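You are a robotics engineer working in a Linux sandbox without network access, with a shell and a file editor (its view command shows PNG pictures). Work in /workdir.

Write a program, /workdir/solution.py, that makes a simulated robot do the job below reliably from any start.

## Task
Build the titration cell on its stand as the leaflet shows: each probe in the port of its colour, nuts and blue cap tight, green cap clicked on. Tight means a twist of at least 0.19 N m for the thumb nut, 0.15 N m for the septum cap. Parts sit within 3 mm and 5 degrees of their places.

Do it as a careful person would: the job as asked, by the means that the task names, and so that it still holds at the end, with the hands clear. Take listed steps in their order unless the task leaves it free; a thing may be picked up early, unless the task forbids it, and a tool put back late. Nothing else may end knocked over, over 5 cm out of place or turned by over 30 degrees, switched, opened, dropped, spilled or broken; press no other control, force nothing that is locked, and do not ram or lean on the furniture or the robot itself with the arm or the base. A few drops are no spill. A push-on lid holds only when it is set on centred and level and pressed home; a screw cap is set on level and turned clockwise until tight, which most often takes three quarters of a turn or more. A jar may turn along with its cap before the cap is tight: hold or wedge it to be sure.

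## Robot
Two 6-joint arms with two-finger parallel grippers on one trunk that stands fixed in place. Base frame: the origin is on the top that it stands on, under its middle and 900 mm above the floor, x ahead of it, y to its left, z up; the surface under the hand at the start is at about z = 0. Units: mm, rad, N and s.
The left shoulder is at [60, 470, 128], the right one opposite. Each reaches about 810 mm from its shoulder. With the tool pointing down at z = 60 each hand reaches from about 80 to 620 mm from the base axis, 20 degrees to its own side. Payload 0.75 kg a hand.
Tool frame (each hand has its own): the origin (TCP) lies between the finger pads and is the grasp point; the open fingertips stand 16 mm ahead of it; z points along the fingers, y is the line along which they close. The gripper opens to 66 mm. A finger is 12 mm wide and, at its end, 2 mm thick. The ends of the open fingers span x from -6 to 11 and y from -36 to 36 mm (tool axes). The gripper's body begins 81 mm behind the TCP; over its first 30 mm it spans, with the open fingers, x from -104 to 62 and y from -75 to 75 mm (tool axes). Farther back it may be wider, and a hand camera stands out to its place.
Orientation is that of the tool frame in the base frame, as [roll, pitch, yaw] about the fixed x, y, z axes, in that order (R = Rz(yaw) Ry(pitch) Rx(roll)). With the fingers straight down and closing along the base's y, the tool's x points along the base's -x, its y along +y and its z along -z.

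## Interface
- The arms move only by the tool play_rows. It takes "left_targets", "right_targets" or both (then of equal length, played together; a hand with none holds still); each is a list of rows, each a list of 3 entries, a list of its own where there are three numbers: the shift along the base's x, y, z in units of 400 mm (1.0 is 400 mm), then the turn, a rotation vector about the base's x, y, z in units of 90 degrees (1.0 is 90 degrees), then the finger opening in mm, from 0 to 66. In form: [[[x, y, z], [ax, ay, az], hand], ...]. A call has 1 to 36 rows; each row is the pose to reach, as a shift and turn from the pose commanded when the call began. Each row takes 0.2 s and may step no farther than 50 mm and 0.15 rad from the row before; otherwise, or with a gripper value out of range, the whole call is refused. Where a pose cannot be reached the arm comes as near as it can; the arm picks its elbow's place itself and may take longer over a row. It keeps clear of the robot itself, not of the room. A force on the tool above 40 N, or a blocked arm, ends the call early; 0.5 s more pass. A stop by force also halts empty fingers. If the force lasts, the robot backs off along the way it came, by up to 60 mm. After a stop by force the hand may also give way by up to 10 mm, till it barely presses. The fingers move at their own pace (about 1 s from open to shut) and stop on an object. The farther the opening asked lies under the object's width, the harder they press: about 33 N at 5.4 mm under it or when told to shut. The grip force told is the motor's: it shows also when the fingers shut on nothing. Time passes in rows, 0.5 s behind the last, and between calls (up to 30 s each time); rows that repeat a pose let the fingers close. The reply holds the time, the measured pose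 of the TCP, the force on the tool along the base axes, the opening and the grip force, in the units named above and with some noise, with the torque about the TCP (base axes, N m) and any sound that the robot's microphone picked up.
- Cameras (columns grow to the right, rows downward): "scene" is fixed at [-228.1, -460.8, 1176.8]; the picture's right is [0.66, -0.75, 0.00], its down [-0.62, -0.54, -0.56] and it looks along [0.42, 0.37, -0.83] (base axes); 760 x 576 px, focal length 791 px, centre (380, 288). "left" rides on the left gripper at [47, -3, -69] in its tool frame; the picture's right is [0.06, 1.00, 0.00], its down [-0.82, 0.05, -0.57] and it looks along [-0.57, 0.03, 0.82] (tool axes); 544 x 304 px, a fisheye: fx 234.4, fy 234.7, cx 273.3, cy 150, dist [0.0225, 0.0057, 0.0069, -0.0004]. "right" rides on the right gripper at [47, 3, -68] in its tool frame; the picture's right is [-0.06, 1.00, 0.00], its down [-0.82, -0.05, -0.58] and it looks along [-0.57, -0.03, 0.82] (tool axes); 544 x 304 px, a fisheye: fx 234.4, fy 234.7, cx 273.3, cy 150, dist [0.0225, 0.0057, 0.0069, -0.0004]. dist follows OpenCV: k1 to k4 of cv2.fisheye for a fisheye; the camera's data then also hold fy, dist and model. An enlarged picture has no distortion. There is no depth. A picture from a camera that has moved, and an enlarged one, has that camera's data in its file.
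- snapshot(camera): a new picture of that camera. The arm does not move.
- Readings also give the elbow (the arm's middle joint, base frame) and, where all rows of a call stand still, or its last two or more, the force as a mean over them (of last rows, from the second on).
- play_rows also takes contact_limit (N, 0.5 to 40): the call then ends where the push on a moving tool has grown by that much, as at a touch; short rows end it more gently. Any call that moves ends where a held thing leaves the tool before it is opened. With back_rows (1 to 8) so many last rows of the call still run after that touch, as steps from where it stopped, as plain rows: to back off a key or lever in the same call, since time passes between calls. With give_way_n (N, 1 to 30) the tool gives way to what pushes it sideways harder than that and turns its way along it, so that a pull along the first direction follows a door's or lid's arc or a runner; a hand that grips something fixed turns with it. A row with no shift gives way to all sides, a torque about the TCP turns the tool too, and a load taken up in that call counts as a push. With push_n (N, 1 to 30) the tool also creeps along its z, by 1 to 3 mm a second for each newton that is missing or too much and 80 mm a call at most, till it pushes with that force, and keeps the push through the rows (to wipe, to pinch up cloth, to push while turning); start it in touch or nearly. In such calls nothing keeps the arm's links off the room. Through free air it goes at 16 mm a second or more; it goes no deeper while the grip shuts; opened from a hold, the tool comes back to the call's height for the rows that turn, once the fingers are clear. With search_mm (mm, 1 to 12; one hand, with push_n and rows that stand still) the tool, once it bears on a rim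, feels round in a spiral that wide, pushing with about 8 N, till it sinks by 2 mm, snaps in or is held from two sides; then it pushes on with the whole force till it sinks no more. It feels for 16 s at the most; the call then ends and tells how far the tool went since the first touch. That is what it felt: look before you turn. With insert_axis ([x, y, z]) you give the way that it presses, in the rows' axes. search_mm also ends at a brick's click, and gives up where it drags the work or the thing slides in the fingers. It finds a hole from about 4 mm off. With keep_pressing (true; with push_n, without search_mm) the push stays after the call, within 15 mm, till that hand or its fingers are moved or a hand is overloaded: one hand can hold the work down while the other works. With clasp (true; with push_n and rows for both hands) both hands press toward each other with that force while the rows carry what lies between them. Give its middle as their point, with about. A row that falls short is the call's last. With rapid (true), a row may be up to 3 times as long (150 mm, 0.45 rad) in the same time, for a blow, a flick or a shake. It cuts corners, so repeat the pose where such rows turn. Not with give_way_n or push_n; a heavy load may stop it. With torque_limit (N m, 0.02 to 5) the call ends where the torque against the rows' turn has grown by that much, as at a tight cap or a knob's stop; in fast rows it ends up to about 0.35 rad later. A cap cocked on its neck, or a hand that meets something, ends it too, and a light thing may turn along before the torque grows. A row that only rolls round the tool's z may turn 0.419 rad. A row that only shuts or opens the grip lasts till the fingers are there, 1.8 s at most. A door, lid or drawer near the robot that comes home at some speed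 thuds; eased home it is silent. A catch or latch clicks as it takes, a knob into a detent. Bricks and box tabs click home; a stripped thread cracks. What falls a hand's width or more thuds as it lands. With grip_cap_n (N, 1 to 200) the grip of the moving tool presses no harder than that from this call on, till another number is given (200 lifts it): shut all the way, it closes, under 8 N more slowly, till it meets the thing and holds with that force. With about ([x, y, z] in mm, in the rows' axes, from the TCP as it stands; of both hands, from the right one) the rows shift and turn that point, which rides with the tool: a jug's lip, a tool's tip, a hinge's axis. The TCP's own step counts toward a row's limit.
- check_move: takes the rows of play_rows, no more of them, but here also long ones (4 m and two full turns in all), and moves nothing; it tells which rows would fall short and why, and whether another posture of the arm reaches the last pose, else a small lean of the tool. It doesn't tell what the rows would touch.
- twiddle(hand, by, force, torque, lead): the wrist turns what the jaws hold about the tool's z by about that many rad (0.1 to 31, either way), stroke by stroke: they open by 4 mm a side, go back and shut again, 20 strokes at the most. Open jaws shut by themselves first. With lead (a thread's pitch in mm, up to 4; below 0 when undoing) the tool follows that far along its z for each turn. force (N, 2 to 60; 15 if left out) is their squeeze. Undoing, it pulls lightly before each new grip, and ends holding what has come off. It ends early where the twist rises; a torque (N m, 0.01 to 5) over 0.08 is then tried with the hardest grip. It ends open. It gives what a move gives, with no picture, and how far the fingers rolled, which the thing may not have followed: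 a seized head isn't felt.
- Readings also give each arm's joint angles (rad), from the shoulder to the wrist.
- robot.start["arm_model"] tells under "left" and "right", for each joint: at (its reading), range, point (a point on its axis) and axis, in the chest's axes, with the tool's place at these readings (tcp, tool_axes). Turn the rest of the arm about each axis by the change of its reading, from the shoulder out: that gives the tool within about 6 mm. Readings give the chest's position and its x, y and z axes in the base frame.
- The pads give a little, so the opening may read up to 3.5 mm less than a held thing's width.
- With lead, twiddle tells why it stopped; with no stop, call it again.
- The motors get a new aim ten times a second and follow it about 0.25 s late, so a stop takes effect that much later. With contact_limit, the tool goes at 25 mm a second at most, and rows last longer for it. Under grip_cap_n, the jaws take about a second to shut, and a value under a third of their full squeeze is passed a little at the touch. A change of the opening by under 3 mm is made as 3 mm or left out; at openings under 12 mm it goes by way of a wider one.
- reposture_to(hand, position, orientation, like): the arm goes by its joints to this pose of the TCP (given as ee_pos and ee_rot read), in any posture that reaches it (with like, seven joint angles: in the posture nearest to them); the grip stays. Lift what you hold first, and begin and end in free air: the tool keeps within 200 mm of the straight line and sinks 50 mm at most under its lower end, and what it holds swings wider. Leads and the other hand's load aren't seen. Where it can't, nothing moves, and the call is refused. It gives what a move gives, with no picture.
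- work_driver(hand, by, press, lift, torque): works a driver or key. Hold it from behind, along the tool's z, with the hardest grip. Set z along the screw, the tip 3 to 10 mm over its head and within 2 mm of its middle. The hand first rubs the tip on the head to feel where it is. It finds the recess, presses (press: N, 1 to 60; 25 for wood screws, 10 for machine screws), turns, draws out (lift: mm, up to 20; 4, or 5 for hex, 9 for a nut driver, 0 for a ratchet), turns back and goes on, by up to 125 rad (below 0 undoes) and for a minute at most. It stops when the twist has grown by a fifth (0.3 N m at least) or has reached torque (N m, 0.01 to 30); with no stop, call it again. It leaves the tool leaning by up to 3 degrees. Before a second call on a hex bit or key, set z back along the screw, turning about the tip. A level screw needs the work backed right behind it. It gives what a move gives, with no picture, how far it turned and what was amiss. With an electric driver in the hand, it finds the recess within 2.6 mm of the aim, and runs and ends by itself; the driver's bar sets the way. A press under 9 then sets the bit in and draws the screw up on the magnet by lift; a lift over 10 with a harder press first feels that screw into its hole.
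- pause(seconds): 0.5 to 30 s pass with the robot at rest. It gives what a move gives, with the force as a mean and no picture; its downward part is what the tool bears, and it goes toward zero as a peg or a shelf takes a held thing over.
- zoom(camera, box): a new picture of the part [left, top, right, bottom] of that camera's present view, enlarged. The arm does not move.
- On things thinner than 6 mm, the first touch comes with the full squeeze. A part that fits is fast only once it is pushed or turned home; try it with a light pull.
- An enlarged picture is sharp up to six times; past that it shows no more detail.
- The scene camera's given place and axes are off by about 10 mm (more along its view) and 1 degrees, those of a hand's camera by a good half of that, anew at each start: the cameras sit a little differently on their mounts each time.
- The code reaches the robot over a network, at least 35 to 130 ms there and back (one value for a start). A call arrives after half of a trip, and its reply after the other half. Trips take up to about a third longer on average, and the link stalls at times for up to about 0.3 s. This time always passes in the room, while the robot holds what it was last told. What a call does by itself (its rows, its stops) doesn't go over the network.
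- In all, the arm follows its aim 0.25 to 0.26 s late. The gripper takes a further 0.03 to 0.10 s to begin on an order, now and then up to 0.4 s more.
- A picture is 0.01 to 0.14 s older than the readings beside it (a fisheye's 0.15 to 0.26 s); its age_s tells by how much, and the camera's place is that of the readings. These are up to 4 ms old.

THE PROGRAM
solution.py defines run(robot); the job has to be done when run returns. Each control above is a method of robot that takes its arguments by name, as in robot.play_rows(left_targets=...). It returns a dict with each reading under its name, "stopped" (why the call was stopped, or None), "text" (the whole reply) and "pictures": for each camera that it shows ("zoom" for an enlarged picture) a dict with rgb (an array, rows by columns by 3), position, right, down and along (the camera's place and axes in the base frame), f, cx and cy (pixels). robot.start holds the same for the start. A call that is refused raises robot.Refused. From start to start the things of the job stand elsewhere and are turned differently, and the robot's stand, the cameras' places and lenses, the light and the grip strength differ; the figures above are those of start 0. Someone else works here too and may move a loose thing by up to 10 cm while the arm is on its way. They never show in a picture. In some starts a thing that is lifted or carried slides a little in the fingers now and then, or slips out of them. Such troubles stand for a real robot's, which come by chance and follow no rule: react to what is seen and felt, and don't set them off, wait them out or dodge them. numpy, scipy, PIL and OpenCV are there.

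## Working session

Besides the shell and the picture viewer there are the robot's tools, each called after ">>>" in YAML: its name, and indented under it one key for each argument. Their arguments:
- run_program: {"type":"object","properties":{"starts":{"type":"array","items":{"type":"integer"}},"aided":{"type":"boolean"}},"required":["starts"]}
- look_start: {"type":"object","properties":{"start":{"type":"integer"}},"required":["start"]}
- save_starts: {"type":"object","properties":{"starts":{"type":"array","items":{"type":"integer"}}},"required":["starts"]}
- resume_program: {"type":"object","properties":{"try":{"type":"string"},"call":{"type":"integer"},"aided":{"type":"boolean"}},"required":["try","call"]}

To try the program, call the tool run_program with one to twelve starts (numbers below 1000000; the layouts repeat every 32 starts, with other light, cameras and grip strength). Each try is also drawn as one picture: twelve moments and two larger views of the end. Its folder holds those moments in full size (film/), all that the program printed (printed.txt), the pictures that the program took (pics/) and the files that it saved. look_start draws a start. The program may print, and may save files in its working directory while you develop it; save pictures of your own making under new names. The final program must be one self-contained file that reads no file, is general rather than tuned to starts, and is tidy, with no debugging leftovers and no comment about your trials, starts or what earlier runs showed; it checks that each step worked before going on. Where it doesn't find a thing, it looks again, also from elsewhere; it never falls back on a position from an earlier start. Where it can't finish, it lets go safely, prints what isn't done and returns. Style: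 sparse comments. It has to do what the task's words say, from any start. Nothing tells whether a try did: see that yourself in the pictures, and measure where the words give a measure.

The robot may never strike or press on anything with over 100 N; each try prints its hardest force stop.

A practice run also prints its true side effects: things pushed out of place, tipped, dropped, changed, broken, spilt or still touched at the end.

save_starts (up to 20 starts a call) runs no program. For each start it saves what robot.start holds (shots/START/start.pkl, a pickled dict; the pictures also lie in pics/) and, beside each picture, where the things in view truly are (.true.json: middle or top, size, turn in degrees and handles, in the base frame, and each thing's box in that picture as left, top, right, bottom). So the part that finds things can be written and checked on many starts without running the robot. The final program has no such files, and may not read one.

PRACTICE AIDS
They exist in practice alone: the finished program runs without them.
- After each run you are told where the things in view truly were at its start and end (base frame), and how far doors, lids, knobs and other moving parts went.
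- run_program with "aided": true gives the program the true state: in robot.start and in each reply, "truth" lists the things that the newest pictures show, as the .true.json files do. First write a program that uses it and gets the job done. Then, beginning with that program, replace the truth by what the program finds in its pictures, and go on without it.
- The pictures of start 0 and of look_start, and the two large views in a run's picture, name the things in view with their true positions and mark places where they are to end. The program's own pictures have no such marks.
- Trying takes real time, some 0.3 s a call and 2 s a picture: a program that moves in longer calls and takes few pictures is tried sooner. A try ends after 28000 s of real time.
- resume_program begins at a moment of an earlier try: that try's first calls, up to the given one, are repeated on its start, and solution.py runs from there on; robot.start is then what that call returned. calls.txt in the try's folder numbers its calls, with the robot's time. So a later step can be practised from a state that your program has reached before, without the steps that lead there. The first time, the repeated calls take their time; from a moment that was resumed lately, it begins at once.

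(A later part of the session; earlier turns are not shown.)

```bash
cd /workdir; cat src/35_world.py
```

```text
class Limb:
    """An arm's true pose: its readings, the offsets and sag of its joints, and what these leave over."""
    DOUBT = np.r_[np.array([1.3, 1.3, 1.3, 2, 2, 2]) * DEG, 0, .002, .004, .01, .01, 0]
    SLOP = spread(.25, .25, 1.2, 1.2)

    def __init__(self, belief, side):
        self.side, self.errors, self.width = side, np.zeros(12), 66.0
        belief.enrol(self, 12)
        belief.blend(self.index, np.zeros((12, Belief.SIZE)), self.DOUBT)
        self.read(np.zeros(6))
        self.tool = Frame(belief, self, sigma=self.SLOP)
        self.mount = Frame(belief, self.tool)
        self.last_look = None

    def read(self, q):
        self.q, self.load = q, gravity_load(chain(self.side, q))
        self.nudge(0)

    def nudge(self, change):
        self.errors = self.errors + change
        self.angles = self.q + self.errors[:6] + self.errors[6:] * self.load
        self.frames = chain(self.side, self.angles)
        self.T = self.frames[-1]

    def jacobian(self):
        J, twists = GROUND.jacobian(), joint_twists(self.frames)
        J[:, self.index] = np.hstack([twists, twists * self.load])
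        return J

    def as_read(self, angles):
        return angles - self.errors[:6] - self.errors[6:] * gravity_load(chain(self.side, angles))

    def allows(self, angles, spare=SPARE):
        if angles is None:
            return False
        q = (angles - self.errors[:6]) * (SIDES[self.side], 1, 1, 1, 1, 1)
        return (q > LOWEST + spare).all() and (q < HIGHEST - spare).all()

    def age(self):
        """What a picture told of the leftover error fades as the arm moves away."""
        if self.last_look is not None:
            moved = pose_miss(self.last_look, self.T)
            keep = np.exp(-(norm(moved[3:]) + 200 * norm(moved[:3]) + 1) / 600)
            self.tool.local = exp(log(self.tool.local) * keep)
            self.tool.loosen(self.SLOP * np.sqrt(1 - keep ** 2), keep)
        self.last_look = self.T

    def bodies(self):
        return [(UPPER_ARM, self.frames[1]), (FOREARM, self.frames[2]), (HAND, self.tool.T)]


class Thing(Frame):
    def __init__(self, belief, kind):
        super().__init__(belief)
        self.kind, self.shape = kind, SHAPES[kind]
        self.known, self.snapped, self.credit = False, False, 0
        self.origin, self.haunts = None, {}
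        self.votes = np.zeros(TELLTALES[kind][0]) if kind in TELLTALES else np.array([np.inf, 0])

    @property
    def certainty(self):
        """How much more speaks for its believed turn than for one that looks alike."""
        return self.votes[0] - self.votes[1:].max()

    @property
    def fitted(self):
        return isinstance(self.parent, Thing) and self.parent.kind != "rack"

    @property
    def held(self):
        return self.parent is not GROUND and not isinstance(self.parent, Thing)

    @property
    def middle(self):
        return carry(self.T, self.shape.middle)

    @property
    def base(self):
        """The lowest of the things that carry it."""
        return self.parent.base if isinstance(self.parent, Thing) else self

    def unsettle(self):
        """Allows for its having been nudged."""
        lift = .02 if self.parent is GROUND else 1
        self.loosen(spread(4 * lift, 5 * (self.shape.turn > 0), 5, 2.5 * lift))


LEAFLET_LEAN = 30 * DEG
LEAFLET = Shape([Solid([(x, y, z) for x in (-213, 213)
                        for y, z in ((-4, 0), (150, 267), (157, 265), (195, 0))])])
# How dark the leaflet is printed, in squares of 17 mm.
LEAFLET_PRINT = np.array([list(row) for row in (
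    "244544444443311111111110 233444344443322111221111 211243124422244113431232 "
    "111212343224413334314511 135423675225423555324521 256523444335424656424521 "
    "333323234423334455433321 322242114521254224642211 237411231212322253213411 "
    "136411452125732397225511 135311452356654676424521 322231221344455556522311 "
    "321251011521112234542111 113111015940011126874101 115210015851001017984000 "
    "013211025651000017774000 114431112321111123333111 ").split()], np.float32)
TABLE = np.array([(x, y, 0.0) for x in range(60, 900, 160) for y in range(-640, 641, 160)])

# Round stand-ins by which the large things are found before their turn is known.
BLOBS = {kind: Shape([drum(radius, 0, height, .1, colour)]) for kind, radius, height, colour in
         (("stand", 92, 30, BEIGE), ("rack", 130, 4, GREY), ("head", 60, 14, GREY))}
BLOBS["glass"] = glass_shape(GREEN * 7)
LOADED_RACK = Shape(SHAPES["rack"].solids, [SHAPES[kind].edges + np.outer(np.eye(6)[0], slot)
                                            for kind, slot in SLOTS.items()], 2 * np.pi)
# How much of its outline a thing has to show to be found.
NEEDED = dict.fromkeys(SHAPES, .72) | {"stand": .55, "rack": .62, "head": .65, "glass": .48}
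COVERS = {"centring ring": "glass", "glass": "seal ring", "cross": "seal ring", "septum": "blue cap"}


class World:
    """Where everything is, as far as the pictures have shown."""

    def __init__(self):
        self.belief = Belief()
        self.limbs = {side: Limb(self.belief, side) for side in SIDES}
        self.scene, self.camera = Frame(self.belief), Frame(self.belief)
        self.things = [Thing(self.belief, kind) for kind in SHAPES for _ in range(3 if kind == "nut" else 1)]
        self.leaflet, self.leaflet_score = None, .45
        self.balance, self.picture, self.source = {}, None, None

    def __getitem__(self, kind):
        return next(thing for thing in self.things if thing.kind == kind)

    def group(self, thing):
        return [other for other in self.things if other is thing or other.rides_on(thing)]

    def declare(self, thing, known):
        for member in self.group(thing):
            member.known, member.credit = known, 1

    def marker(self, thing):
        """What a thing is best known by: the stand hides under its head."""
        return self["head"] if self["head"].fitted and thing is self["stand"] else thing

    def fixtures(self):
        out = [(MAST, np.eye(4))] + [(FOOT, pose(shoulder(side) * (1, 1, 0))) for side in SIDES]
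        return out + ([] if self.leaflet is None else [(LEAFLET, self.leaflet)])

    def take_in(self, source, data):
        """Makes a picture the present one."""
        first = source not in self.balance
        if first:
            self.balance[source] = balance_of(data["rgb"])
        self.picture, self.source = Picture(data, self.balance[source]), source
        stated = self.picture.stated
        if source == "scene":
            if first:
                self.scene.reset(GROUND, stated, np.r_[np.full(3, .7 * DEG), 8, 8, 13])
            self.camera.reset(self.scene, np.eye(4), np.r_[np.full(3, 1e-4), .1, .1, .5])
            return
        limb = self.limbs[source]
        if first:
            limb.stated_mount = inv(chain(source, limb.q)[-1]) @ stated
            limb.mount.reset(limb.tool, limb.stated_mount, np.r_[np.full(3, .4 * DEG), 4.5, 4, 7.5])
        limb.read(follow(source, limb.q, stated @ inv(limb.stated_mount)))
        limb.age()
        self.camera.reset(limb.mount, np.eye(4), np.r_[np.full(3, 3e-4), .05, .05, .05])

    def blockers(self, thing):
        out = [(shape, T, 8) for shape, T in self.fixtures()]
        for side, limb in self.limbs.items():
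            own = side == self.source
            out += [(shape, T, 8) for shape, T in limb.bodies()[:1 if own else 3]]
            out.append((finger_shapes(round(limb.width)), limb.tool.T, .5 if own else 3))
        out += [(other.shape, other.T, -.5 if other.parent is thing or thing.parent is other else 1)
                for other in self.things if other.known and other is not thing
                and (thing.kind, other.kind) != ("cross", "glass")]
        back = inv(self.camera.T)
        return [(shape, back @ T, grow) for shape, T, grow in out]

    def match(self, frame, shape, blockers, doubt=0.0):
        T, J = self.belief.relate(self.camera, frame)
        return Match(self.picture, shape, T, J @ self.belief.P @ J.T + np.diag(np.ones(6) * doubt ** 2), blockers)

    def accept(self, frame, match):
        T, J = self.belief.relate(self.camera, frame)
        offset = log(inv(T) @ match.guess)
        floor = .08 + .25 * T[2, 3] / match.picture.f
        blur = np.linalg.inv(np.eye(6) + match.info * spread(.15, .1, floor, floor) ** 2)
        pull = (match.info + match.prior) @ match.twist + match.info @ offset
        self.belief.correct(J, blur @ match.info, blur @ pull)

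    def see_fingers(self):
        limb = self.limbs[self.source]
        match = self.match(limb.tool, fingertips(limb.width), [])
        if match.score > .78 and match.surprise < 30:
            self.accept(limb.tool, match)
        return match

    def track(self, thing):
        """Looks for a known thing where it is believed to be; a loose one that is missing there loses credit."""
        match = self.match(thing, self.looks(thing), self.blockers(thing))
        vague = np.sqrt(np.diag(match.spread)[3:].sum()) > 15
        needed = NEEDED[thing.kind] - (0 if thing.kind == "glass" else .08 if vague else .17)
        match.seen = match.score > needed and match.surprise < 30 and match.shown > (.4 if vague else .15)
        match.missed = not match.seen and match.shown > .4
        if match.seen:
            self.accept(thing, match)
            thing.credit = np.clip(thing.credit + 1, 0, 3)
            self.vote(thing)
        elif match.shown > .7 and match.score < needed - .1 and thing.parent is GROUND and len(self.group(thing)) == 1:
            thing.credit -= 1
        return match

    def vote(self, thing):
        """Weighs the turns in which a thing looks alike, and turns it round if another has more for it."""
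        if thing.certainty > 3 or thing.held:
            return
        count, marks = TELLTALES[thing.kind]
        turns = [rot(EZ * 2 * np.pi * k / count) for k in range(count)]
        T, blockers = inv(self.camera.T) @ thing.T, self.blockers(thing)
        matches = [Match(self.picture, marks, T @ turn, np.diag(spread(.2, 1.5, 2, 1) ** 2), blockers) for turn in turns]
        thing.votes += [(match.score - .3) * match.shown for match in matches]
        best = thing.votes.argmax()
        if best:
            thing.base.reset(GROUND, thing.base.T @ turns[best], spread(.15, 3, 6, .2))
            thing.votes = np.roll(thing.votes, -best)

    def track_all(self):
        """Tracks the things that show most clearly first."""
        known = [thing for thing in self.things if thing.known and self.looks(thing)]
        return {thing: self.track(thing) for thing in sorted(
            known, key=lambda t: (t.kind in ("stand", "glass", "cross"), -t.shape.radius))}

    def looks(self, thing):
        """The shape by which a thing is tracked in the present picture, or None where it shows too poorly."""
        near, cover = self.source != "scene", COVERS.get(thing.kind)
        if cover and thing.fitted and self[cover].fitted:
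            return None
        if thing.kind not in ("glass", "cross") or thing.parent is GROUND and not near:
            return thing.shape
        if not near or thing.held:
            return None
        if thing.kind == "glass":
            return GLASS_FLOOR if thing.fitted and self["cross"].parent is not GROUND else GLASS_RIM
        return CROSS_TOP if thing.fitted else CROSS_NEAR

    def ground_at(self, thing, place):
        """Height at which a thing rests at a place, and the doubt of its pose there."""
        rack, size = self["rack"], thing.shape.width / 2
        if rack.known and thing is not rack:
            outside = (abs(carry(inv(rack.T), place)[:2]) - (125, 110)).max()
            if outside < -size - 10:
                return 4.0, spread(.3, 0, 0, .3)
            if outside < size + 10:
                return 2.0, spread(min(8, 110 / size), 0, 0, 2)
        return 0.0, spread(.15, 0, 0, .2)

    def scan(self, shape, cells, reach, step):
        """Poses on the table, within reach of the cells, at which the picture looks most like the shape."""
        picture, back, found = self.picture, inv(self.camera.T), []
        side = np.arange(-reach, reach + step / 2, step)
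        shifts = np.stack(np.meshgrid(side, side, [0]), -1).reshape(-1, 3)
        for cell in cells:
            middle = cell + EZ * shape.middle[2]
            slides = picture.pixel(carry(back, middle + shifts))
            if not picture.inside(slides).any() or carry(back, middle)[2] < 60:
                continue
            slides = (slides - picture.pixel(carry(back, middle))).astype(np.float32)
            for yaw in np.arange(0, shape.turn + 1e-3, 2 * step / shape.radius):
                T = back @ pose(cell, EZ * yaw)
                points, normals, colours = shape.outline(inv(T)[:3, 3], 24 + int(shape.radius / 4))
                uv, normals, scale = picture.project(T, points, normals)
                uv = uv.astype(np.float32)[:, None] + slides
                score = picture.support(uv, normals, colours, max(1, .6 * step * np.median(scale)))
                score = score.mean(0).reshape(len(side), -1)
                peaks = np.flatnonzero((score == cv2.dilate(score, np.ones((7, 7)))) & (score > .2))
                found += [(score.flat[i], cell + shifts[i], yaw) for i in peaks]
        return [entry[1:] for entry in sorted(found, key=lambda entry: -entry[0])[:200]]

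    def is_free(self, thing, place):
        """Whether the thing could stand there without being inside another."""
        height = 1.5 if thing.shape.width > 70 else 8
        points = place + np.vstack([circle(.3 * thing.shape.width, height, n=6), height * EZ])
        others = [(t.shape, t.T) for t in self.things if t.known and t is not thing] + self.fixtures()
        return not any(norm(carry(T, shape.middle) - place) < shape.radius + thing.shape.radius
                       and shape.distance(carry(inv(T), points)).min() < 0 for shape, T in others)

    def discover(self, thing, cells=TABLE):
        """Searches the present picture for a thing whose place is not known."""
        marker = self.marker(thing)
        offset = inv(thing.T) @ marker.T
        shape = LOADED_RACK if thing.kind == "rack" else marker.shape
        blockers, back = self.blockers(thing), inv(self.camera.T)
        step, reach = np.clip(shape.radius / 6, 2.8, 7.5), 80
        probes = shape.surface(8)[thin(len(shape.surface(8)), 30)]

        def best(found, count):
            return list(islice(((place, yaw) for place, yaw in found if self.is_free(marker, place) and in_view(
                self.picture, back @ pose(place, EZ * yaw), probes, blockers).mean() > .4), count))

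        blob = BLOBS.get(marker.kind)
        found = self.scan(blob or shape, cells + EZ * offset[2, 3], reach, blob.radius / 5 if blob else step)
        if blob and shape.turn:
            found = self.scan(shape, [place for place, _ in best(found, 3)], blob.radius / 2.5, step)
        matches = []
        for place, yaw in best(found, 6):
            height, doubt = self.ground_at(thing, place)
            T = pose(place + EZ * height, EZ * yaw)
            ray = inv(back @ T)[:3, 3] * .02
            wide = np.diag((doubt + spread(1, 5 * (shape.turn > 0), step * .7, 1)) ** 2)
            wide[3:, 3:] += np.outer(ray, ray)
            match = Match(self.picture, shape, back @ T, wide, blockers)
            if match.score and not (shape.solids[0].colour is BLACK and match.is_coloured()):
                matches.append((match.score * min(1, .5 + match.shown), match, T, doubt))
        score, match, T, doubt = max(matches, key=lambda entry: entry[0], default=(0,) * 4)
        if score < NEEDED[marker.kind]:
            return False
        thing.reset(GROUND, T @ inv(offset), doubt + spread(0, 15 * (shape.turn > 0), 80, 0))
        self.accept(marker, match)
        if thing.kind == "rack":
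            for kind, slot in SLOTS.items():
                if self[kind].parent is GROUND:
                    self[kind].reset(thing, pose(slot), spread(1, 0, 1, .3))
                    self[kind].haunts[thing] = pose(slot)
        self.declare(thing, True)
        if marker.kind in TELLTALES:
            marker.votes[:] = 0
            self.vote(marker)
        return True

    def discover_all(self):
        for thing in self.things:
            if thing.parent is GROUND and thing.kind not in SLOTS and not (thing.known and thing.credit >= 0):
                self.discover(thing)

    def recover(self, thing, guesses, doubt):
        """Searches the present picture for a missing thing in some likely poses, each given with its parent."""
        def suppose(guess):
            thing.reset(*guess, doubt)
            return self.match(thing, self.looks(thing) or thing.shape, self.blockers(thing))

        last = thing.parent, thing.local
        found = [(match.score - match.surprise / 300, guess) for guess in guesses for match in [suppose(guess)]
                 if match.score > NEEDED[thing.kind] - .08 and match.shown > .3 and match.surprise < 30]
        if found:
            self.accept(thing, suppose(max(found, key=lambda entry: entry[0])[1]))
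            self.declare(thing, True)
        else:
            thing.reset(*last, doubt)
        return bool(found)

    def find_leaflet(self):
        """Slides the leaflet's print over planes that lean as it does."""
        picture, back = self.picture, inv(self.camera.T)
        rows, columns = LEAFLET_PRINT.shape
        across, up = np.meshgrid(np.arange(-700, 700, 8.67), (rows - np.arange(rows)) * 17.46)
        for yaw, depth in product(np.radians([a + b for a in (-90, 90) for b in range(-24, 25, 3)]),
                                  range(-900, 900, 8)):
            T = rot(EZ * yaw) @ pose(EY * depth)
            if not 150 < T[0, 3] < 900 or inv(back @ T)[:3, 3] @ (0, -np.cos(LEAFLET_LEAN), .5) < 100:
                continue
            points = np.stack([across, up * np.sin(LEAFLET_LEAN), up * np.cos(LEAFLET_LEAN)], -1)
            uv = picture.pixel(carry(back @ T, points))
            dark = -picture.sample(uv, int(np.clip(np.log2(12 * picture.f / norm((back @ T)[:3, 3])), 0, 4))).sum(-1)
            dark = np.maximum(dark - np.percentile(dark, 30), 0) ** .5
            for half in (0, 1):
                score = cv2.matchTemplate(dark[:, half::2].copy(), LEAFLET_PRINT ** .5, cv2.TM_CCOEFF_NORMED)[0]
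                if score.max() > self.leaflet_score:
                    middle = across[0, half::2][score.argmax():][:columns].mean()
                    self.leaflet, self.leaflet_score = T @ pose(EX * middle), score.max()
```

```bash
cd /workdir; cat src/40_arm.py; sed -n 1,260p src/45_plan.py
```

```text
# ---------------------------------------------------------------- moving an arm

class Stopped(Trouble):
    """The robot ended a move early."""


def along(start, miss, share):
    return pose(start[:3, 3] + miss[3:] * share, miss[:3] * share) @ rot(log(start)[:3])


class Arm:
    """Moves a limb. Its joints are soft and stick, so each is led by its slack in the way it goes."""
    SLACK = np.array([2.2, 3, 7, 1.7, 3.2, 1.6]) / 1000
    SLACK_PER_LOAD = np.array([0, 1.35, 0, 0, 0, 0]) / 1000
    SAG = np.array([0, -2.8, -2, 0, -5, 0]) / 1000
    STIFFNESS = np.array([43, 300, 250, 10, 40, 10])

    def __init__(self, robot, limb):
        self.robot, self.limb, self.side = robot, limb, limb.side
        self.opening, self.held, self.held_width, self.exit = 66.0, None, 0.0, None
        self.take(robot.start)
        self.rebase()

    def take(self, reply):
        side = self.side
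        turn = Rotation.from_euler("xyz", reply[side + "_ee_rot"]).as_rotvec()
        q = np.array(reply[side + "_joint angles"])[[0, 1, 3, 4, 5, 6]] * SIGNS[side]
        self.limb.read(follow(side, q, pose(reply[side + "_ee_pos"], turn)))
        self.limb.age()
        self.limb.width, self.reply = reply[side + "_width"], reply

    def lead(self, q, way=0.0):
        load = gravity_load(chain(self.side, q))
        return q + self.SAG * load + way * (self.SLACK + self.SLACK_PER_LOAD * abs(load))

    def rebase(self):
        """Guesses the commanded pose, from which rows count; the next moves correct the guess."""
        self.aim, self.doubt = chain(self.side, self.lead(self.limb.q))[-1], 20.0

    def play(self, aims, **limits):
        """Commands joint angles, one set per row, or more rows where the steps are too long.
        Returns whether all rows were within reach."""
        poses = [self.aim]
        for T in (chain(self.side, q)[-1] for q in aims):
            start, miss = poses[-1], pose_miss(poses[-1], T)
            count = int(max(norm(miss[:3]) / .125, norm(miss[3:]) / 48)) + 1
            poses += [along(start, miss, (k + 1) / count) for k in range(count)]
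        reached = True
        while len(poses) > 1:
            steps = (pose_miss(self.aim, T) for T in poses[1:37])
            steps = list(takewhile(lambda step: norm(step[:3]) < 1.8, steps))
            poses = poses[len(steps):]
            reached &= self.send(steps, **limits)
            if self.reply["stopped"]:
                raise Stopped(self.reply["stopped"])
        return reached

    def send(self, steps, **limits):
        """Plays turns and shifts from the commanded pose. Returns whether they ran to their end."""
        rows = [[(step[3:] / 400).tolist(), (step[:3] / (np.pi / 2)).tolist(), float(self.opening)] for step in steps]
        try:
            self.take(self.robot.play_rows(**{self.side + "_targets": rows}, **limits))
        except self.robot.Refused as refusal:
            raise Trouble(f"a move was refused: {refusal}") from refusal
        self.aim = along(self.aim, steps[-1], 1)
        ended = self.reply["stopped"] or "out of reach" in self.reply["text"] or "push_n" in limits
        if ended:
            self.rebase()
        if self.held and "snap" in self.reply.get("heard", ""):
            self.held.snapped = True
        if self.held and (self.limb.width < .5 * self.held_width or "left the tool" in self.reply["text"]):
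            thing, self.held, thing.known = self.held, None, False
            thing.attach(GROUND)
            raise Trouble(f"the {thing.kind} has slipped out of the fingers")
        return not ended

    def move(self, path, force=np.zeros(3), touch=False, **limits):
        """Goes through true joint angles, one set per row, and brings a force to bear over the first rows."""
        start = anchor = self.limb.q
        aims, zone = [], .0012
        for row, q in enumerate(map(self.limb.as_read, path), 1):
            anchor, frames = np.clip(anchor, q - zone, q + zone), chain(self.side, q)
            strain = force @ joint_twists(frames, frames[-1, :3, 3])[3:] / 1000 / self.STIFFNESS
            aims.append(self.lead(q, (q - anchor) / zone) + strain * min(1, row / (norm(force) // 4 + 1)))
        reached = self.play(aims + aims[-1:] * (3 if abs(q - start)[3] > .02 else 1), **limits)
        if reached and not (force.any() or touch):
            self.doubt += .06 + min(joint_travel(start, q) / 400, 1)
            gain = self.doubt / (self.doubt + 1)
            late = np.where(abs(q - anchor) > .9 * zone, q - self.limb.q, 0).clip(-.08, .08)
            miss = pose_miss(chain(self.side, q)[-1], chain(self.side, q - late)[-1])
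            self.aim, self.doubt = along(self.aim, miss, gain), gain

    def go(self, *waypoints):
        """Moves by the joints, easing off at each waypoint."""
        path = [self.limb.angles]
        for q in waypoints:
            shares = np.linspace(0, np.pi, int(joint_travel(path[-1], q) / 32) + 3)[1:]
            path += list(path[-1] + np.outer((1 - np.cos(shares)) / 2, q - path[-1]))
        self.move(path[1:])
        if joint_travel(self.limb.angles, path[-1]) > 70:
            raise Stopped("the arm fell short")

    def steer(self, part, *goals, any_yaw=True, step=10.0, **more):
        """Brings part, a pose in the tool frame, to each goal in a straight line."""
        part, path = self.limb.tool.local @ part, [self.limb.angles]
        for goal in goals:
            start = chain(self.side, path[-1])[-1] @ part
            miss = pose_miss(start, goal)
            if any_yaw:
                miss[:3] = swing(start[:3, 2], goal[:3, 2])
            count = int(max(norm(miss[3:]) / step, norm(miss[:3]) / .05)) + 2
            for share in np.sin(np.arange(1, count + 1) / count * np.pi / 2):
                path.append(follow(self.side, path[-1], along(start, miss, share), part, any_yaw))
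        self.move(path[1:], **more)

    def shift(self, by, **more):
        self.steer(np.eye(4), pose(by) @ self.limb.tool.T, any_yaw=False, **more)

    def exit_along_fingers(self, length):
        self.exit = -self.limb.tool.T[:3, 2], carry(self.limb.tool.T, -EZ * length)

    def withdraw(self):
        """Leaves a narrow place, slowly at first, in the direction and as far as the point noted for that."""
        if self.exit:
            (way, point), T = self.exit, self.limb.tool.T
            lengths = np.unique(np.clip(way @ (point - T[:3, 3]), 0, (4, 12, 300)))
            self.steer(np.eye(4), *(pose(way * length) @ T for length in lengths), any_yaw=False, step=14)
            self.exit = None

    def set_opening(self, opening):
        self.opening = opening
        self.send(np.zeros((1, 6)))

    def pinch(self, hold):
        """Shuts the fingers and tells whether they hold something of the right width; else they open again."""
        self.set_opening(0)
        if max(hold.width - 4.5, 1) < self.limb.width < hold.width + 4:
            return True
        self.set_opening(hold.opening)
        return False

    def relax(self):
        self.play([self.lead(self.limb.q)] * 2)

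    def press(self, start, newtons):
        """Presses straight down from the joint angles start."""
        with suppress(Stopped):
            q = follow(self.side, start, pose(-EZ) @ chain(self.side, start)[-1])
            self.move([q] * int(newtons // 4 + 2), -EZ * newtons)

    def haul(self, goal, forces, lift):
        """Slowly draws a load to a pose of the tool, harder while it lags, and lifts it with so many newtons."""
        start, path = self.limb.tool.T, [self.limb.angles]
        miss = pose_miss(start, goal)
        for share in np.linspace(0, 1, int(norm(miss[3:]) / 4) + 2):
            path.append(follow(self.side, path[-1], along(start, miss, share), self.limb.tool.local))
        way = unit(miss[3:])
        for newtons in forces:
            self.move(path, way * newtons + EZ * lift)
            if pose_miss(self.limb.tool.T, goal)[3:] @ way < 8:
                return
            path = path[-1:] * 6

    def feel_for_hole(self, newtons):
        self.send(np.zeros((2, 6)), push_n=newtons, search_mm=5, insert_axis=[0, 0, -1])

    def roll(self, by, pace, shift=np.zeros(3), **limits):
        """Shifts the hand and then turns the wrist."""
        shares = np.linspace(0, 1, int(abs(by) / pace) + 2)[0 if shift.any() else 1:]
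        return self.send([np.r_[self.aim[:3, 2] * by * share, shift] for share in shares], **limits)

    def screw(self, hold, thread, angle, easy):
        """Turns what stands between the open fingers clockwise, stroke by stroke, by angle or till it is tight.
        Over the angle easy it is sure to run freely. Returns how far it went and whether it is tight."""
        went, tight, first, lead = 0.0, False, self.limb.T[:3, 3], -EZ * thread.pitch / (2 * np.pi)
        self.relax()
        while went < angle - .2 and not tight:
            drift = self.limb.T[:3, 3] - (first + lead * went)
            self.roll(max(-2.7, min(self.limb.q[5], 2.6 - (angle - went))) - self.limb.q[5], .4, -drift / 2)
            if not self.pinch(hold):
                raise Trouble("the fingers found nothing to turn")
            start, end = self.limb.q[5], min(2.6, self.limb.q[5] + angle - went)
            while self.limb.q[5] < end - .15 and not tight:
                free = min(easy - went + start, end) - self.limb.q[5]
                by, pace = (free, .38) if free > .8 else (min(end - self.limb.q[5], 2.7), .08)
                if not self.roll(by, pace, lead * by, torque_limit=.15):
                    tight = self.tighten(thread.torque)
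            went += self.limb.q[5] - start
            self.set_opening(hold.width + 9)
        return went, tight

    def tighten(self, torque):
        """Turns on in small steps while the twist is building up. Returns whether it has reached torque,
        or stays near it where the pads slide."""
        twists, start = [], self.limb.T[:3, 3]
        while self.limb.q[5] < 2.85 and len(twists) < 30:
            self.roll(.1 if twists[1:] and twists[-1] < torque - .07 else .05, .03)
            twists.append(self.reply[self.side + "_moment"][2])
            if any(len(twists) >= count and np.mean(twists[-count:]) > share * torque
                   for count, share in ((1, 1.3), (2, 1), (4, .88), (8, .82))):
                return True
            if norm(self.limb.T[:3, 3] - start) > 4:
                raise Trouble("the fingers creep off what they turn")
            if len(twists) > 2 and max(twists[-2:]) < .09:
                break
        return False
# ---------------------------------------------------------------- planning

Stance = namedtuple("Stance", "cost index above")
Plan = namedtuple("Plan", "cost side hold slope grip")
Drag = namedtuple("Drag", "cost rod shift swept blocking")
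Thread = namedtuple("Thread", "pitch turns torque")
TILTS = 0, 12, 24, 33, 40, 45
STEEP = TILTS + (52, 58, 64)


@dataclass(frozen=True)
class Hold:
    """How a part is pinched: its width there, the height of the fingertips and their offsets from its axis,
    the hand's angles to choose from (degrees), and the share of the usual margins that is kept.
    A tilted hand reaches less deep over a high rim, as the wall curves into its way."""
    width: float
    tips: float
    wall: float = 0.0
    rim: float = 0.0
    back: float = 0.0
    pad: float = 2.0
    spare: float = 22.0
    release: float = 8.0
    lift: float = 70.0
    step: int = 15
    tilts: tuple = TILTS
    leans: tuple = (0,)
    skews: tuple = (0,)
    care: float = 1.0

    @property
    def opening(self):
        return self.width + self.spare

    def grips(self, tilt=0, lean=0, skew=0, wall=1):
        """Poses of the tool in the part's frame, all round the part."""
        tilt, lean = tilt * DEG, lean * DEG
        tips, ahead = max(self.tips, self.rim - 22 / np.tan(tilt + .2)), 7 * np.sin(tilt) * (self.rim > 0) - self.back
        height = tips + 8 * np.cos(tilt) + (9.5 - self.pad) * np.sin(tilt) + abs(lean) * self.width / 2
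        slope = rot(EZ * skew * DEG) @ rot(EX * lean) @ rot(-EY * tilt) @ DOWN @ pose((-self.pad, 0, 8 - TIP))
        return [rot(EZ * yaw * DEG) @ pose((ahead, wall * self.wall, height)) @ slope
                for yaw in range(0, 360, self.step)]

    def ways(self):
        """How far the hand slopes, with its grips, the most upright first."""
        ways = product(self.tilts, self.leans, self.skews, (1, -1) if self.wall else (1,))
        return sorted(((way[0] + 2 * abs(way[1]) + abs(way[2]) / 2, self.grips(*way)) for way in ways),
                      key=lambda way: way[0])

    def finer(self):
        return replace(self, tilts=tuple(range(self.tilts[0], self.tilts[-1] + 1, 4)), care=.4,
                       spare=self.spare if self.wall else min(self.spare, 12), step=self.step if self.back else 10)

    def cramped(self, shape):
        """For a part that only has to be got out of a corner."""
        return replace(self.finer(), tilts=(*range(0, 48, 6), 48, 51, 54, 57), lift=45,
                       skews=(0, -18, 18) if self.back else (0,),
                       leans=tuple(range(-24, 25, 8)) if shape.width < 45 else (0,))


HOLDS = {
    "centring ring": Hold(8.2, 7.5, wall=34.7, spare=16),
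    "glass": Hold(3, 58, wall=45.7, rim=81.3, spare=18, lift=60),
    "cross": Hold(10, 3, back=16, pad=3.5, spare=14, step=90),
    "seal ring": Hold(11, 3, wall=44.5, spare=16),
    "head": Hold(21, PLATE + 2.5),
    "nut": Hold(26.4, 3.5, pad=0, spare=18),
    "septum": Hold(19.4, 7),
    "blue cap": Hold(31.3, 4, pad=0, spare=18),
    "drain tube": Hold(14, 88, spare=12, lift=82, tilts=STEEP),
    "dosing tip": Hold(14, 88, spare=12, lift=82, tilts=STEEP),
    "electrode": Hold(16, 88, spare=12, lift=82, tilts=STEEP),
    "drying tube": Hold(24.2, 50, spare=12, lift=50, tilts=STEEP),
    "green cap": Hold(24.8, 3, spare=18),
}
# The fingers reach the bottom of the glass only nearly shut, and with the hand turned to pass between the rods.
INTO_GLASS = Hold(10, 4.5, back=-14, pad=3.5, spare=12, release=4, lift=120, step=90, tilts=(13,))
# The fingers open farther than the tube can lean, so that the cap cannot stay on one of them.
ONTO_TUBE = replace(HOLDS["green cap"], release=30)
TURNING_LIFT = 36.0
ROD = Hold(6, 54, back=-8, spare=26, lift=60, tilts=STEEP)
BAR = Hold(39.4, 62, spare=18, lift=75, step=180, tilts=(0, 12, 24, 33))
LONGEST_PULL = 125.0
# The stand, pulled by a rod, turns like a trailer whose hitch has a length between these.
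HITCHES = 110, 400


def with_margin(points, reach=0.0):
    """Adds to each point the room it needs, which grows with its distance from the fingertips."""
    return np.c_[points, .05 * np.minimum(norm(points, axis=1) + reach, 300)]


@cache
def hand_points(opening):
    fingers = finger_shapes(0).surface(6)
    fingers = fingers[fingers[:, 2] < TIP - 5]
    return [with_margin(fingers + np.sign(fingers[:, 1:2]) * EY * opening / 2), with_margin(HAND.surface(11))]


def supposed(thing, moved):
    if moved.get(thing) is not None:
        return moved[thing]
    return supposed(thing.parent, moved) @ thing.local if isinstance(thing.parent, Thing) else thing.T


def backed(T, by, slant):
    """A tool pose drawn back: straight up, or along the fingers."""
    return T @ pose(-EZ * by) if slant else pose(EZ * by) @ T


class Room:
    """What an arm has to keep clear of, with some things moved or (None) taken away."""
    FOREARM_POINTS = with_margin(FOREARM.surface(22), 300)

    def __init__(self, world, side, moved={}, more=()):
        bodies = [*world.fixtures(), *more]
        bodies += [(t.shape, supposed(t, moved)) for t in world.things if t.known and moved.get(t, 0) is not None]
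        self.side, self.limb = side, world.limbs[side]
        self.solids = [(solid, inv(T)) for shape, T in bodies for solid in shape.solids]
        corners = [carry(T, solid.corners) for shape, T in bodies for solid in shape.solids]
        self.low, self.high = np.array([c.min(0) for c in corners]), np.array([c.max(0) for c in corners])

    def gap(self, points, margins, most, floor=True):
        margins = np.broadcast_to(margins, len(points))
        least = min((points[:, 2] - margins).min(), most) if floor else most
        low, high = self.low - most - margins.max(), self.high + most + margins.max()
        for i in np.flatnonzero(((low < points.max(0)) & (high > points.min(0))).all(1)):
            near = ((points > low[i]) & (points < high[i])).all(1)
            if near.any():
                solid, back = self.solids[i]
                least = min(least, (solid.distance(carry(back, points[near])) - margins[near]).min())
        return least

    def arm_gap(self, q, opening, load=None, most=18.0, care=1.0):
        frames = chain(self.side, q)
        clouds = [(frames[-1], points) for points in hand_points(round(opening))]
        clouds += [(frames[2], self.FOREARM_POINTS)] + ([] if load is None else [(frames[-1], load)])
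        return min(self.gap(carry(T, points[:, :3]), points[:, 3] * care, most) for T, points in clouds)

    def stance(self, tools, opening, column, care=1.0, slant=False):
        """The cost, index and upper joint angles of the best tool pose to come down to, or None."""
        options, best = [], None
        for i, T in enumerate(tools):
            ends = (solve_joints(self.side, backed(T, height, slant)) for height in (column, 0))
            ends = list(takewhile(lambda q: self.limb.allows(q, SPARE * max(care, 0)), ends))
            if len(ends) == 2 and abs(ends[0] - ends[1]).max() < 1:
                stretched = 200 * max(0, .78 - ends[0][2]) ** 2
                options.append((12 * abs(ends[1][3]) + ends[1][5] ** 2 / 2 + stretched, i, ends))
        for cost, i, (high, low) in sorted(options, key=lambda option: option[:2]):
            if best and cost >= best.cost:
                break
            gap = 7.0
            for share in np.linspace(0, 1, int(column / 30) + 2):
                if gap > 1:
                    q = follow(self.side, low + (high - low) * share, backed(tools[i], column * share, slant))
                    gap = self.arm_gap(q, opening, most=gap, care=care)
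            cost += (7 - gap) ** 2 / 2
            if gap > 1 and not (best and cost >= best.cost):
                best = Stance(cost, i, high)
        return best

    def some_stance(self, tools, opening, column, slant=False):
        """A stance for a move that was planned before, if need be with less margin than then."""
        for care in (1, .4, -.3):
            stance = self.stance(tools, opening, column, care, slant)
            if stance:
                return stance
        raise Trouble("there is no room for the hand")

    def route(self, start, goal, opening, load=None):
        """Waypoints from start to goal, by way of raised postures where the straight way is not free."""
        nodes = [start, *raised(self.side, start), *raised(self.side, goal), goal]
        half, last = len(nodes) // 2, len(nodes) - 1

        @cache
        def free(a, b, margin, care):
            ends = [self.arm_gap(q, opening, load, care=care) for q in (start, goal)]
            shares = np.linspace(0, 1, int(joint_travel(nodes[a], nodes[b]) / min(22, 6 + margin)) + 2)[1:]
            for share in sorted(shares, key=lambda share: share * 7.3 % 1):
                q = nodes[a] + (nodes[b] - nodes[a]) * share
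                needed = min(margin, *(gap - 2 + joint_travel(q, end) * margin / 160
                                       for gap, end in zip(ends, (start, goal))))
                if not self.limb.allows(q, -.01) or self.arm_gap(q, opening, load, needed + 1, care) < needed:
                    return False
            return True

        ways = [list(dict.fromkeys((0, a, b, last))) for a in range(half) for b in range(half, last + 1)]
        ways.sort(key=lambda way: sum(joint_travel(nodes[a], nodes[b]) + 40 for a, b in zip(way, way[1:])))
        for margins, way in product(((16, 1), (8, 1), (2, 1), (2, .3)), ways):
            if all(free(*leg, *margins) for leg in sorted(zip(way, way[1:]), key=lambda leg: leg[0] < half <= leg[1])):
                return [nodes[i] for i in way[1:]]
        raise Trouble("there is no free way for the arm")


def raised(side, q):
    """Postures with the wrist higher and, as needed or by choice, nearer, or with the hand swung up."""
    x, y, z = chain(side, q)[4, :3, 3] - shoulder(side)
    for rise, share, swung in ((50, 1, 0), (110, 1, 0), (180, 1, 0), (270, 1, 0), (60, .75, 0), (180, .7, 0),
                               (300, .6, 0), (60, 1, .2), (150, 1, .3)):
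        height = min(z + rise, 500)
        radius = np.clip(np.hypot(x, y) * share, 220, np.sqrt(592 ** 2 - height ** 2))
        change = posture(side, radius, 0, height + 128 - LINKS[5, 2])[1:3] - q[1:3]
        up = q + np.r_[0, change, 0, 0, 0]
        if abs(q[3]) < .6:
            up[4] = np.clip(q[4] - change.sum() - swung, .3, 2)
        yield up
    for slant in (False, True):
        yield follow(side, q, backed(chain(side, q)[-1], 90, slant))


class Seat:
    """Where a part of a kind is let go. It comes down from column above that, may first touch at mouth, has entered
    at inside, is pressed with push, may stand high by slack while it is held, and has some play sideways."""

    def __init__(self, kind, parent, nominal, mouth=0.0, column=0.0, inside=None, push=6.0, slack=4.0, play=.7,
                 thread=None, glass=None):
        self.kind, self.parent, self.nominal, self.thread, self.glass = kind, parent, nominal, thread, glass
        self.mouth, self.column, self.inside = mouth, max(column, mouth + 28), inside or mouth - min(mouth, 7) / 2
        self.push, self.slack, self.play = push, slack, play
        self.sunk, self.keyed, self.snaps = (kind == name and parent is not GROUND
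                                             for name in ("cross", "head", "green cap"))
        self.hold = INTO_GLASS if self.sunk else ONTO_TUBE if self.snaps else HOLDS[kind]

    def local(self, height=0.0):
        """The pose on the parent. A part enters the glass on its axis and ends halfway to that of the stand."""
        share = 1 if height > self.mouth > 0 else .5
        aside = self.glass.local[:3, 3] * (share, share, 0) if self.glass else 0
        return pose(aside + EZ * height) @ self.nominal

    @property
    def T(self):
        return self.parent.T @ self.local()

    def turns(self, grip):
        """The turns about the seat's axis that a part in this grip may be given."""
        if self.sunk:
            return [rot(EZ * (np.arctan2(-y, -x) - yaw_of(grip))) for x, y in RODS]
        return [rot(EZ * yaw * DEG) for yaw in range(0, 360, 360 if self.keyed else 15)]

    def offset(self, thing):
        """A part's tilt, its distance from the seat's axis (or both axes) and its height above the seat."""
        T, axes = inv(self.T) @ thing.T, [self.glass, self.parent] if self.glass else [self]
        return angle_between(T[:3, 2], EZ), max(norm((inv(axis.T) @ thing.T)[:2, 3]) for axis in axes), T[2, 3]

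    def guides(self, thing):
        tilt, aside, height = self.offset(thing)
        return self.mouth and tilt < 10 * DEG and aside < 4 and height < self.inside

    def has(self, thing):
        if not thing.fitted or self.thread:
            return thing.fitted and self.guides(thing)
        if self.snaps:
            return thing.snapped
        tilt, aside, height = self.offset(thing)
        return tilt < 4.5 * DEG and aside < 2.5 - .3 * self.sunk and height + tilt * thing.shape.width / 4 < 2.8


def seats(world):
    """The parts' seats, in the leaflet's order."""
    stand, glass, head = world["stand"], world["glass"], world["head"]
```

```bash
cd /workdir; sed -n 260,560p src/45_plan.py
```

```text
    stand, glass, head = world["stand"], world["glass"], world["head"]

    def on(kind, parent, z, at=(0, 0), **more):
        return Seat(kind, parent, pose((*at, z)), **more)

    return [on("centring ring", stand, DECK + 1, mouth=6, column=130),
            on("glass", stand, DECK + 1, mouth=17, column=130, inside=4, play=1.5),
            on("cross", stand, DECK + 5, column=120, push=0, play=1.7, glass=glass),
            on("seal ring", stand, HEAD_HEIGHT - 13, mouth=8, column=55, inside=2, push=0, play=1.2, glass=glass),
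            on("head", stand, HEAD_HEIGHT - 1, mouth=29, push=8),
            *[on("nut", stand, ROD_TOP - 8, rod, mouth=8, slack=5, thread=Thread(1, 5.55, .3)) for rod in RODS],
            on("septum", head, 25.5, mouth=7, push=16),
            on("blue cap", head, 27, mouth=13, slack=8, thread=Thread(3, 1.4, .26)),
            *[on(kind, head, PLATE - depth, PORTS[kind], mouth=depth, push=8) for kind, depth in
              (("drain tube", 66), ("dosing tip", 66), ("electrode", 66), ("drying tube", 13))],
            on("green cap", world["drying tube"], 71, mouth=9, push=24)]


def room_for(world, side, thing, parent, moved={}):
    """The room without a part that is taken from parent or set on it. See INTO_GLASS for the cross."""
    gone = [thing] + [world["glass"], parent] * (thing.kind == "cross" and parent is not GROUND)
    return Room(world, side, {**moved, **dict.fromkeys(gone)})


def plan_picks(world, thing, start, hold, keyed=False, moved={}):
    """Yields ways to take a thing at start, the most upright first; if keyed, one for each turn about it."""
    rooms = {side: Room(world, side, {**moved, thing: None}) for side in SIDES if reach(side, start[:3, 3]) < 830}
    for (slope, grips), side in product(hold.ways(), rooms):
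        for choice in [[grip] for grip in grips] if keyed else [grips]:
            stance = rooms[side].stance([start @ grip for grip in choice], hold.opening, hold.lift, hold.care)
            if stance:
                yield Plan(slope + stance.cost, side, hold, slope, choice[stance.index])


def plan_place(world, thing, picks, seat, failed=(), moved={}):
    """The best of the picks with which the thing can be set on the seat, or None."""
    rooms, best = {side: room_for(world, side, thing, seat.parent, moved) for side in SIDES}, None
    for plan in picks:
        if best and plan.slope >= best.cost:
            break
        failures = sum((other.side, other.slope, other.hold) == (plan.side, plan.slope, plan.hold) for other in failed)
        stance = failures < 3 and rooms[plan.side].stance(
            [seat.T @ turn @ plan.grip for turn in seat.turns(plan.grip)],
            plan.hold.width + plan.hold.release, seat.column, plan.hold.care if seat.parent is not GROUND else 1)
        if stance and not (best and best.cost <= plan.cost + stance.cost + 14 * failures):
            best = plan._replace(cost=plan.cost + stance.cost + 14 * failures)
    return best


def plan_transfer(world, thing, start, seat, hold, failed=(), moved={}):
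    """The best plan by which one arm takes the thing from start to its seat, or None."""
    return plan_place(world, thing, plan_picks(world, thing, start, hold, seat.keyed, moved), seat, failed, moved)


def plan_turn(world, thing):
    """The arm that can spin its upright hand round a nut or a cap."""
    hold, plans = HOLDS[thing.kind], []
    grips = hold.grips()
    for care, (side, limb) in product((1, .3), world.limbs.items()):
        room = Room(world, side, {thing: None})
        stance = room.stance([thing.T @ grip for grip in grips], hold.opening, TURNING_LIFT, care)
        if stance:
            q = solve_joints(side, thing.T @ grips[stance.index])
            if all(room.arm_gap(np.r_[q[:5], roll], hold.opening, care=care) > 0 for roll in np.linspace(-2.7, 2.7, 12)):
                cost = stance.cost + joint_travel(limb.angles, q) / 100 - 100 * care
                plans.append(Plan(cost, side, replace(hold, lift=TURNING_LIFT), 0, grips[stance.index]))
    if not plans:
        raise Trouble(f"no arm has room to turn the {thing.kind}")
    return min(plans, key=lambda plan: plan.cost)


def slot_seat(world, kind, slot):
    return Seat(kind, world["rack"], slot, RACK_TOP - slot[2, 3], HOLDS[kind].lift)


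def plan_probe(world, seat, failed=(), moved={}):
    thing = world[seat.kind]
    for hold in (seat.hold, seat.hold.finer()):
        plan = plan_transfer(world, thing, thing.T, seat, hold, failed, moved)
        if plan:
            return plan._replace(cost=plan.cost + 100 * (hold.care < 1))


def plan_order(world, waiting):
    """The order of the seats in which the probes least hinder each other."""
    @cache
    def best(left):
        moved, orders = {world[seat.kind]: seat.T for seat in waiting if seat not in left}, []
        for seat in left:
            plan, rest = plan_probe(world, seat, (), moved), best(tuple(other for other in left if other is not seat))
            orders.append((norm([plan.cost if plan else 999, rest[0]], 6), [seat] + rest[1]))
        return min(orders, key=lambda order: order[0], default=(0, []))

    return best(tuple(waiting))[1]


def free_spots(world, thing, avoid):
    """Places on the table or the mat where the thing has room, with how much."""
    spots = np.array([(x, y, 9.0) for x in range(20, 680, 16) for y in range(-640, 641, 16)])
    spots = spots[np.minimum(reach("left", spots), reach("right", spots)) < 600]
    bodies = world.fixtures() + [(t.shape, t.T) for t in world.things if t.known and t is not thing] + avoid
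    gaps = np.min([solid.distance(carry(inv(T), spots + EZ * z)) for shape, T in bodies for solid in shape.solids
                   for z in (0, 55) if solid.high[2] > 5], axis=0) - thing.shape.width / 2
    for spot, gap in zip(spots[gaps > 15], gaps[gaps > 15]):
        height = world.ground_at(thing, spot)[0]
        if height != 2:
            yield np.array([*spot[:2], height]), gap


def plan_relay(world, thing, goal, onward=lambda T: True, avoid=[], failed=()):
    """A stop on the table, from which the thing can go onward to the goal, and the plan to get there; or None."""
    def strain(place, gap):
        there = min(max(reach(side, place), reach(side, thing.middle), 570) for side in sides)
        further = min(max(reach(side, place), 520) + max(reach(side, goal), 480) for side in SIDES)
        return there + 2 * further - 2 * min(gap, 70) + .05 * norm(place - thing.middle)

    for hold in (HOLDS[thing.kind], HOLDS[thing.kind].cramped(thing.shape)):
        picks = sorted(plan_picks(world, thing, thing.T, hold), key=lambda plan: plan.cost)
        sides, tried = {plan.side for plan in picks}, []
        picks = sorted((plan for side in sides for plan in [p for p in picks if p.side == side][:8]),
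                       key=lambda plan: plan.slope)
        for place, _ in sorted(free_spots(world, thing, avoid) if picks else [], key=lambda spot: strain(*spot)):
            if len(tried) < 70 and all(norm(place - other) > 30 for other in tried):
                tried.append(place)
                stop = Seat(thing.kind, GROUND, pose(place, EZ * yaw_of(thing.T)), column=hold.lift, push=0)
                plan = plan_place(world, thing, picks, stop, failed)
                if plan and onward(stop.T):
                    return stop, plan


def plan_move(world, thing, seat, failed=()):
    """The seat itself or a stop on the way to it, and the plan to take the thing there; or None."""
    if thing.kind in SLOTS:
        plan = plan_probe(world, seat, failed)
        return plan and (seat, plan)
    for hold in (seat.hold, seat.hold.finer()):
        plan = plan_transfer(world, thing, thing.T, seat, hold, failed)
        move = (seat, plan) if plan else plan_relay(
            world, thing, seat.T[:3, 3], lambda T: plan_transfer(world, thing, T, seat, hold), failed=failed)
        if move:
            return move
    return plan_relay(world, thing, seat.T[:3, 3], failed=failed)


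def upright_room(world, place):
    """By how many mm the better arm can reach past a place with its hand upright above the cell."""
    rooms = []
    for side, limb in world.limbs.items():
        x, y, _ = place - shoulder(side)
        radius, waist = np.hypot(x, y), (np.arctan2(y, x) - limb.errors[0]) * SIDES[side]
        rooms.append(min(524 - radius, radius - 230, (waist - LOWEST[0] - SPARE[0]) * radius))
    return max(rooms)


def site_room(world, T):
    return min(upright_room(world, place) for place in carry(T, np.c_[RODS + [(0, 0)], np.zeros(4)]))


def trail(T, rod, shift, hitch, share=1.0):
    """The stand's pose when one rod has been pulled by shift; the rest swings in behind it, as a trailer does."""
    ahead = swing(T[:3, :3] @ rod * (1, 1, 0), shift)[2]
    turn = ahead - 2 * np.arctan(np.tan(ahead / 2) * np.exp(-norm(shift) * share / hitch))
    return pose(carry(T, rod) + shift * share, EZ * turn) @ rot(log(T)[:3]) @ pose(-rod)


def pulled(side, foot, shift):
    """The frame of a rod's foot after a pull, turned along with the arm."""
    before = (foot[:3, 3] - shoulder(side)) * (1, 1, 0)
    return pose(foot[:3, 3] + shift, swing(before, before + shift))


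def plan_pull(world, rod, shift, moved={}):
    """How to pull a rod by shift, or else by a part of it: that part and the plan, in the frame of the rod's foot."""
    stand = world["stand"]
    foot, shift = pose(carry(stand.T, rod)), shift / np.ceil(norm(shift) / LONGEST_PULL)
    for care, part in product((1, .4), [shift * share for share in (1, .6, .35) if share == 1 or share * norm(shift) > 40]):
        ends, plans = [trail(stand.T, rod, part, hitch) for hitch in HITCHES], []
        for side in SIDES:
            rooms = [Room(world, side, {**moved, stand: T}) for T in (stand.T, *ends)]
            end, space = pulled(side, foot, part), (ROD.opening, ROD.lift, care, True)
            for tilt in ROD.tilts:
                grips = [grip for grip in ROD.grips(tilt) if world.limbs[side].allows(solve_joints(side, foot @ grip))
                         and all(room.stance([end @ grip], *space) for room in rooms[1:])]
                stance = rooms[0].stance([foot @ grip for grip in grips], *space)
                if stance:
                    plans.append(Plan(tilt + stance.cost, side, ROD, tilt, grips[stance.index]))
                    break
        if plans:
            return part, min(plans, key=lambda plan: plan.cost)


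def pick_cost(world, thing, moved={}):
    holds = HOLDS[thing.kind], HOLDS[thing.kind].cramped(thing.shape)
    return next((plan.cost + 40 * (hold.care < 1) for hold in holds
                 for plan in plan_picks(world, thing, thing.T, hold, moved=moved)), 999)


class Sweep:
    """Tells what the stand or the rack would run into on its way over the table."""

    def __init__(self, world, thing):
        self.foot = thing.shape.solids[0]
        self.parts = [t for t in world.things if t.known and t.parent is GROUND and t.kind in HOLDS]
        self.fixed = Room(world, "left", dict.fromkeys(self.parts + world.group(thing)))
        outline = self.foot.surface(14) * (1, 1, 0)
        self.outline = outline[(abs(outline) > self.foot.high - 10).any(1) & (abs(outline).max(1) > 70)] + EZ * 2
        self.start, self.at_first = thing.T[:3, 3], self.gap(thing.T)

    def gap(self, T):
        return self.fixed.gap(carry(T, self.outline), 0, 15, floor=False)

    def is_free(self, poses):
        return all(self.gap(T) >= min(12, self.at_first - 3 + norm(T[:3, 3] - self.start) / 15) for T in poses)

    def blocking(self, poses):
        """The parts in the way; the first pose is the final one, round which they need room to be picked."""
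        return [t for t in self.parts if min(self.foot.distance(carry(inv(T) @ t.T, t.shape.corners) * (1, 1, 0)).min()
                                             - 14 * (k < 2) for k, T in enumerate(poses)) < 8]


def lean(side, places, z):
    """About how far (degrees) a hand has to lean outward to get to places at the height z."""
    tilts, (x, y, _) = np.arange(0, 91, 3) * DEG, (places - shoulder(side)).T
    limits = 200 * np.sin(tilts) + np.sqrt(590 ** 2 - (z - 128 + 200 * np.cos(tilts)) ** 2)
    beyond = np.maximum(0, LOWEST[0] + SPARE[0] - np.arctan2(y, x) * SIDES[side]) * np.hypot(x, y)
    return np.interp(np.hypot(x, y), np.maximum.accumulate(limits), tilts / DEG) + beyond / 4


def rack_shifts(world, kinds):
    """Shifts of the rack, and a function of the stand's pose that tells how hard the probes are to bring
    from each of them."""
    rack, walls = world["rack"], Room(world, "left", dict.fromkeys(world.things))
    shifts = np.array([(x, y, 0.0) for x in range(-160, 161, 16) for y in range(-288, 289, 16)])
    outline = carry(rack.T, Sweep(world, rack).outline)
    shifts = shifts[[not shift.any() or walls.gap(outline + shift, 0, 15, floor=False) > 12 for shift in shifts]]
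    leans = np.array([[lean(side, world[kind].middle + shifts, 200) for kind in kinds] for side in SIDES])
    effort = 6 * shifts.any(1) + .02 * norm(shifts, axis=1)

    def costs(T):
        ports = carry(T, [(*PORTS[kind], 0) for kind in kinds])
        worst = np.maximum(leans, [lean(side, ports, 270)[:, None] for side in SIDES]).min(0).max(0)
        apart = norm(np.maximum(abs(carry(inv(rack.T), T[:3, 3] - shifts)[:, :2]) - (125, 110), 0), axis=1)
        return np.maximum(worst, 40) + effort + np.maximum(0, 120 - apart) * shifts.any(1) / 2

    return shifts, costs


def plan_drag(world):
    """Where to pull the stand so that an upright hand reaches its threads, and the probes get there; or None."""
    def strain(T):
        room = site_room(world, T)
        return 999 if room < 4 else probe_costs(T).min() + 1.5 * max(0, 24 - room)

    stand, probe_costs = world["stand"], rack_shifts(world, SLOTS)[1]
    sweep, options, best = Sweep(world, stand), [], None
    for at, x, y in product(RODS, range(-420, 201, 15), range(-300, 301, 15)):
        rod, shift = np.array([*at, 0]), np.array([x, y, 0.0])
        if norm(shift) > 25 and angle_between(stand.T[:3, :3] @ rod, shift) < 80 * DEG:
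            cost = max(strain(trail(stand.T, rod, shift, hitch)) for hitch in HITCHES) + .04 * norm(shift)
            options.append((cost, rod, shift))
    for cost, rod, shift in sorted(options, key=lambda option: option[0]):
        if cost > (best.cost if best else 300):
            break
        shares = np.linspace(1, 0, int(norm(shift) / 20) + 1, endpoint=False)
        swept = [trail(stand.T, rod, shift, hitch, share) for share in shares for hitch in HITCHES]
        if sweep.is_free(swept):
            blocking = sweep.blocking(swept)
            cost += 4 * len(blocking)
            if (not best or cost < best.cost) and plan_pull(world, rod, shift, dict.fromkeys(blocking)):
                best = Drag(cost, rod, shift, swept, blocking)
    if best:
        after = {stand: best.swept[0], **dict.fromkeys(best.blocking)}
        best.blocking.extend(t for t in sweep.parts if t not in after
                             and pick_cost(world, t, after) > max(pick_cost(world, t) + 8, 36))
    return best


def plan_bar(world, goal, moved={}):
    """How to hold the rack by its bar so as to slide it to goal, or None."""
    rack = world["rack"]
    for care, tilt, side in product((1, .4), BAR.tilts, SIDES):
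        here, there = Room(world, side, moved), Room(world, side, {**moved, rack: goal})
        for x in (0, -50, 50, -94, 94):
            grips = [pose((x, 80, 0)) @ grip for grip in BAR.grips(tilt)]
            grips = [grip for grip in grips if there.stance([goal @ grip], BAR.opening, BAR.lift, care)]
            stance = here.stance([rack.T @ grip for grip in grips], BAR.opening, BAR.lift, care)
            if stance:
                return Plan(tilt + stance.cost, side, BAR, tilt, grips[stance.index])


def plan_slide(world, kinds):
    """Where to slide the rack so that these probes are clearly easier to bring to the stand; or None."""
    rack = world["rack"]
    shifts, costs = rack_shifts(world, kinds)
    sweep, costs = Sweep(world, rack), costs(world["stand"].T)
    present = costs[~shifts.any(1)][0]
    for i in takewhile(lambda i: present > 50 and costs[i] < present, np.argsort(costs)):
        shares = np.linspace(1, 0, int(norm(shifts[i]) / 20) + 1, endpoint=False)
        swept = [pose(shifts[i] * share) @ rack.T for share in shares]
        if sweep.is_free(swept) and plan_bar(world, swept[0], dict.fromkeys(sweep.blocking(swept))):
            return Drag(costs[i], None, shifts[i], swept, sweep.blocking(swept))
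```

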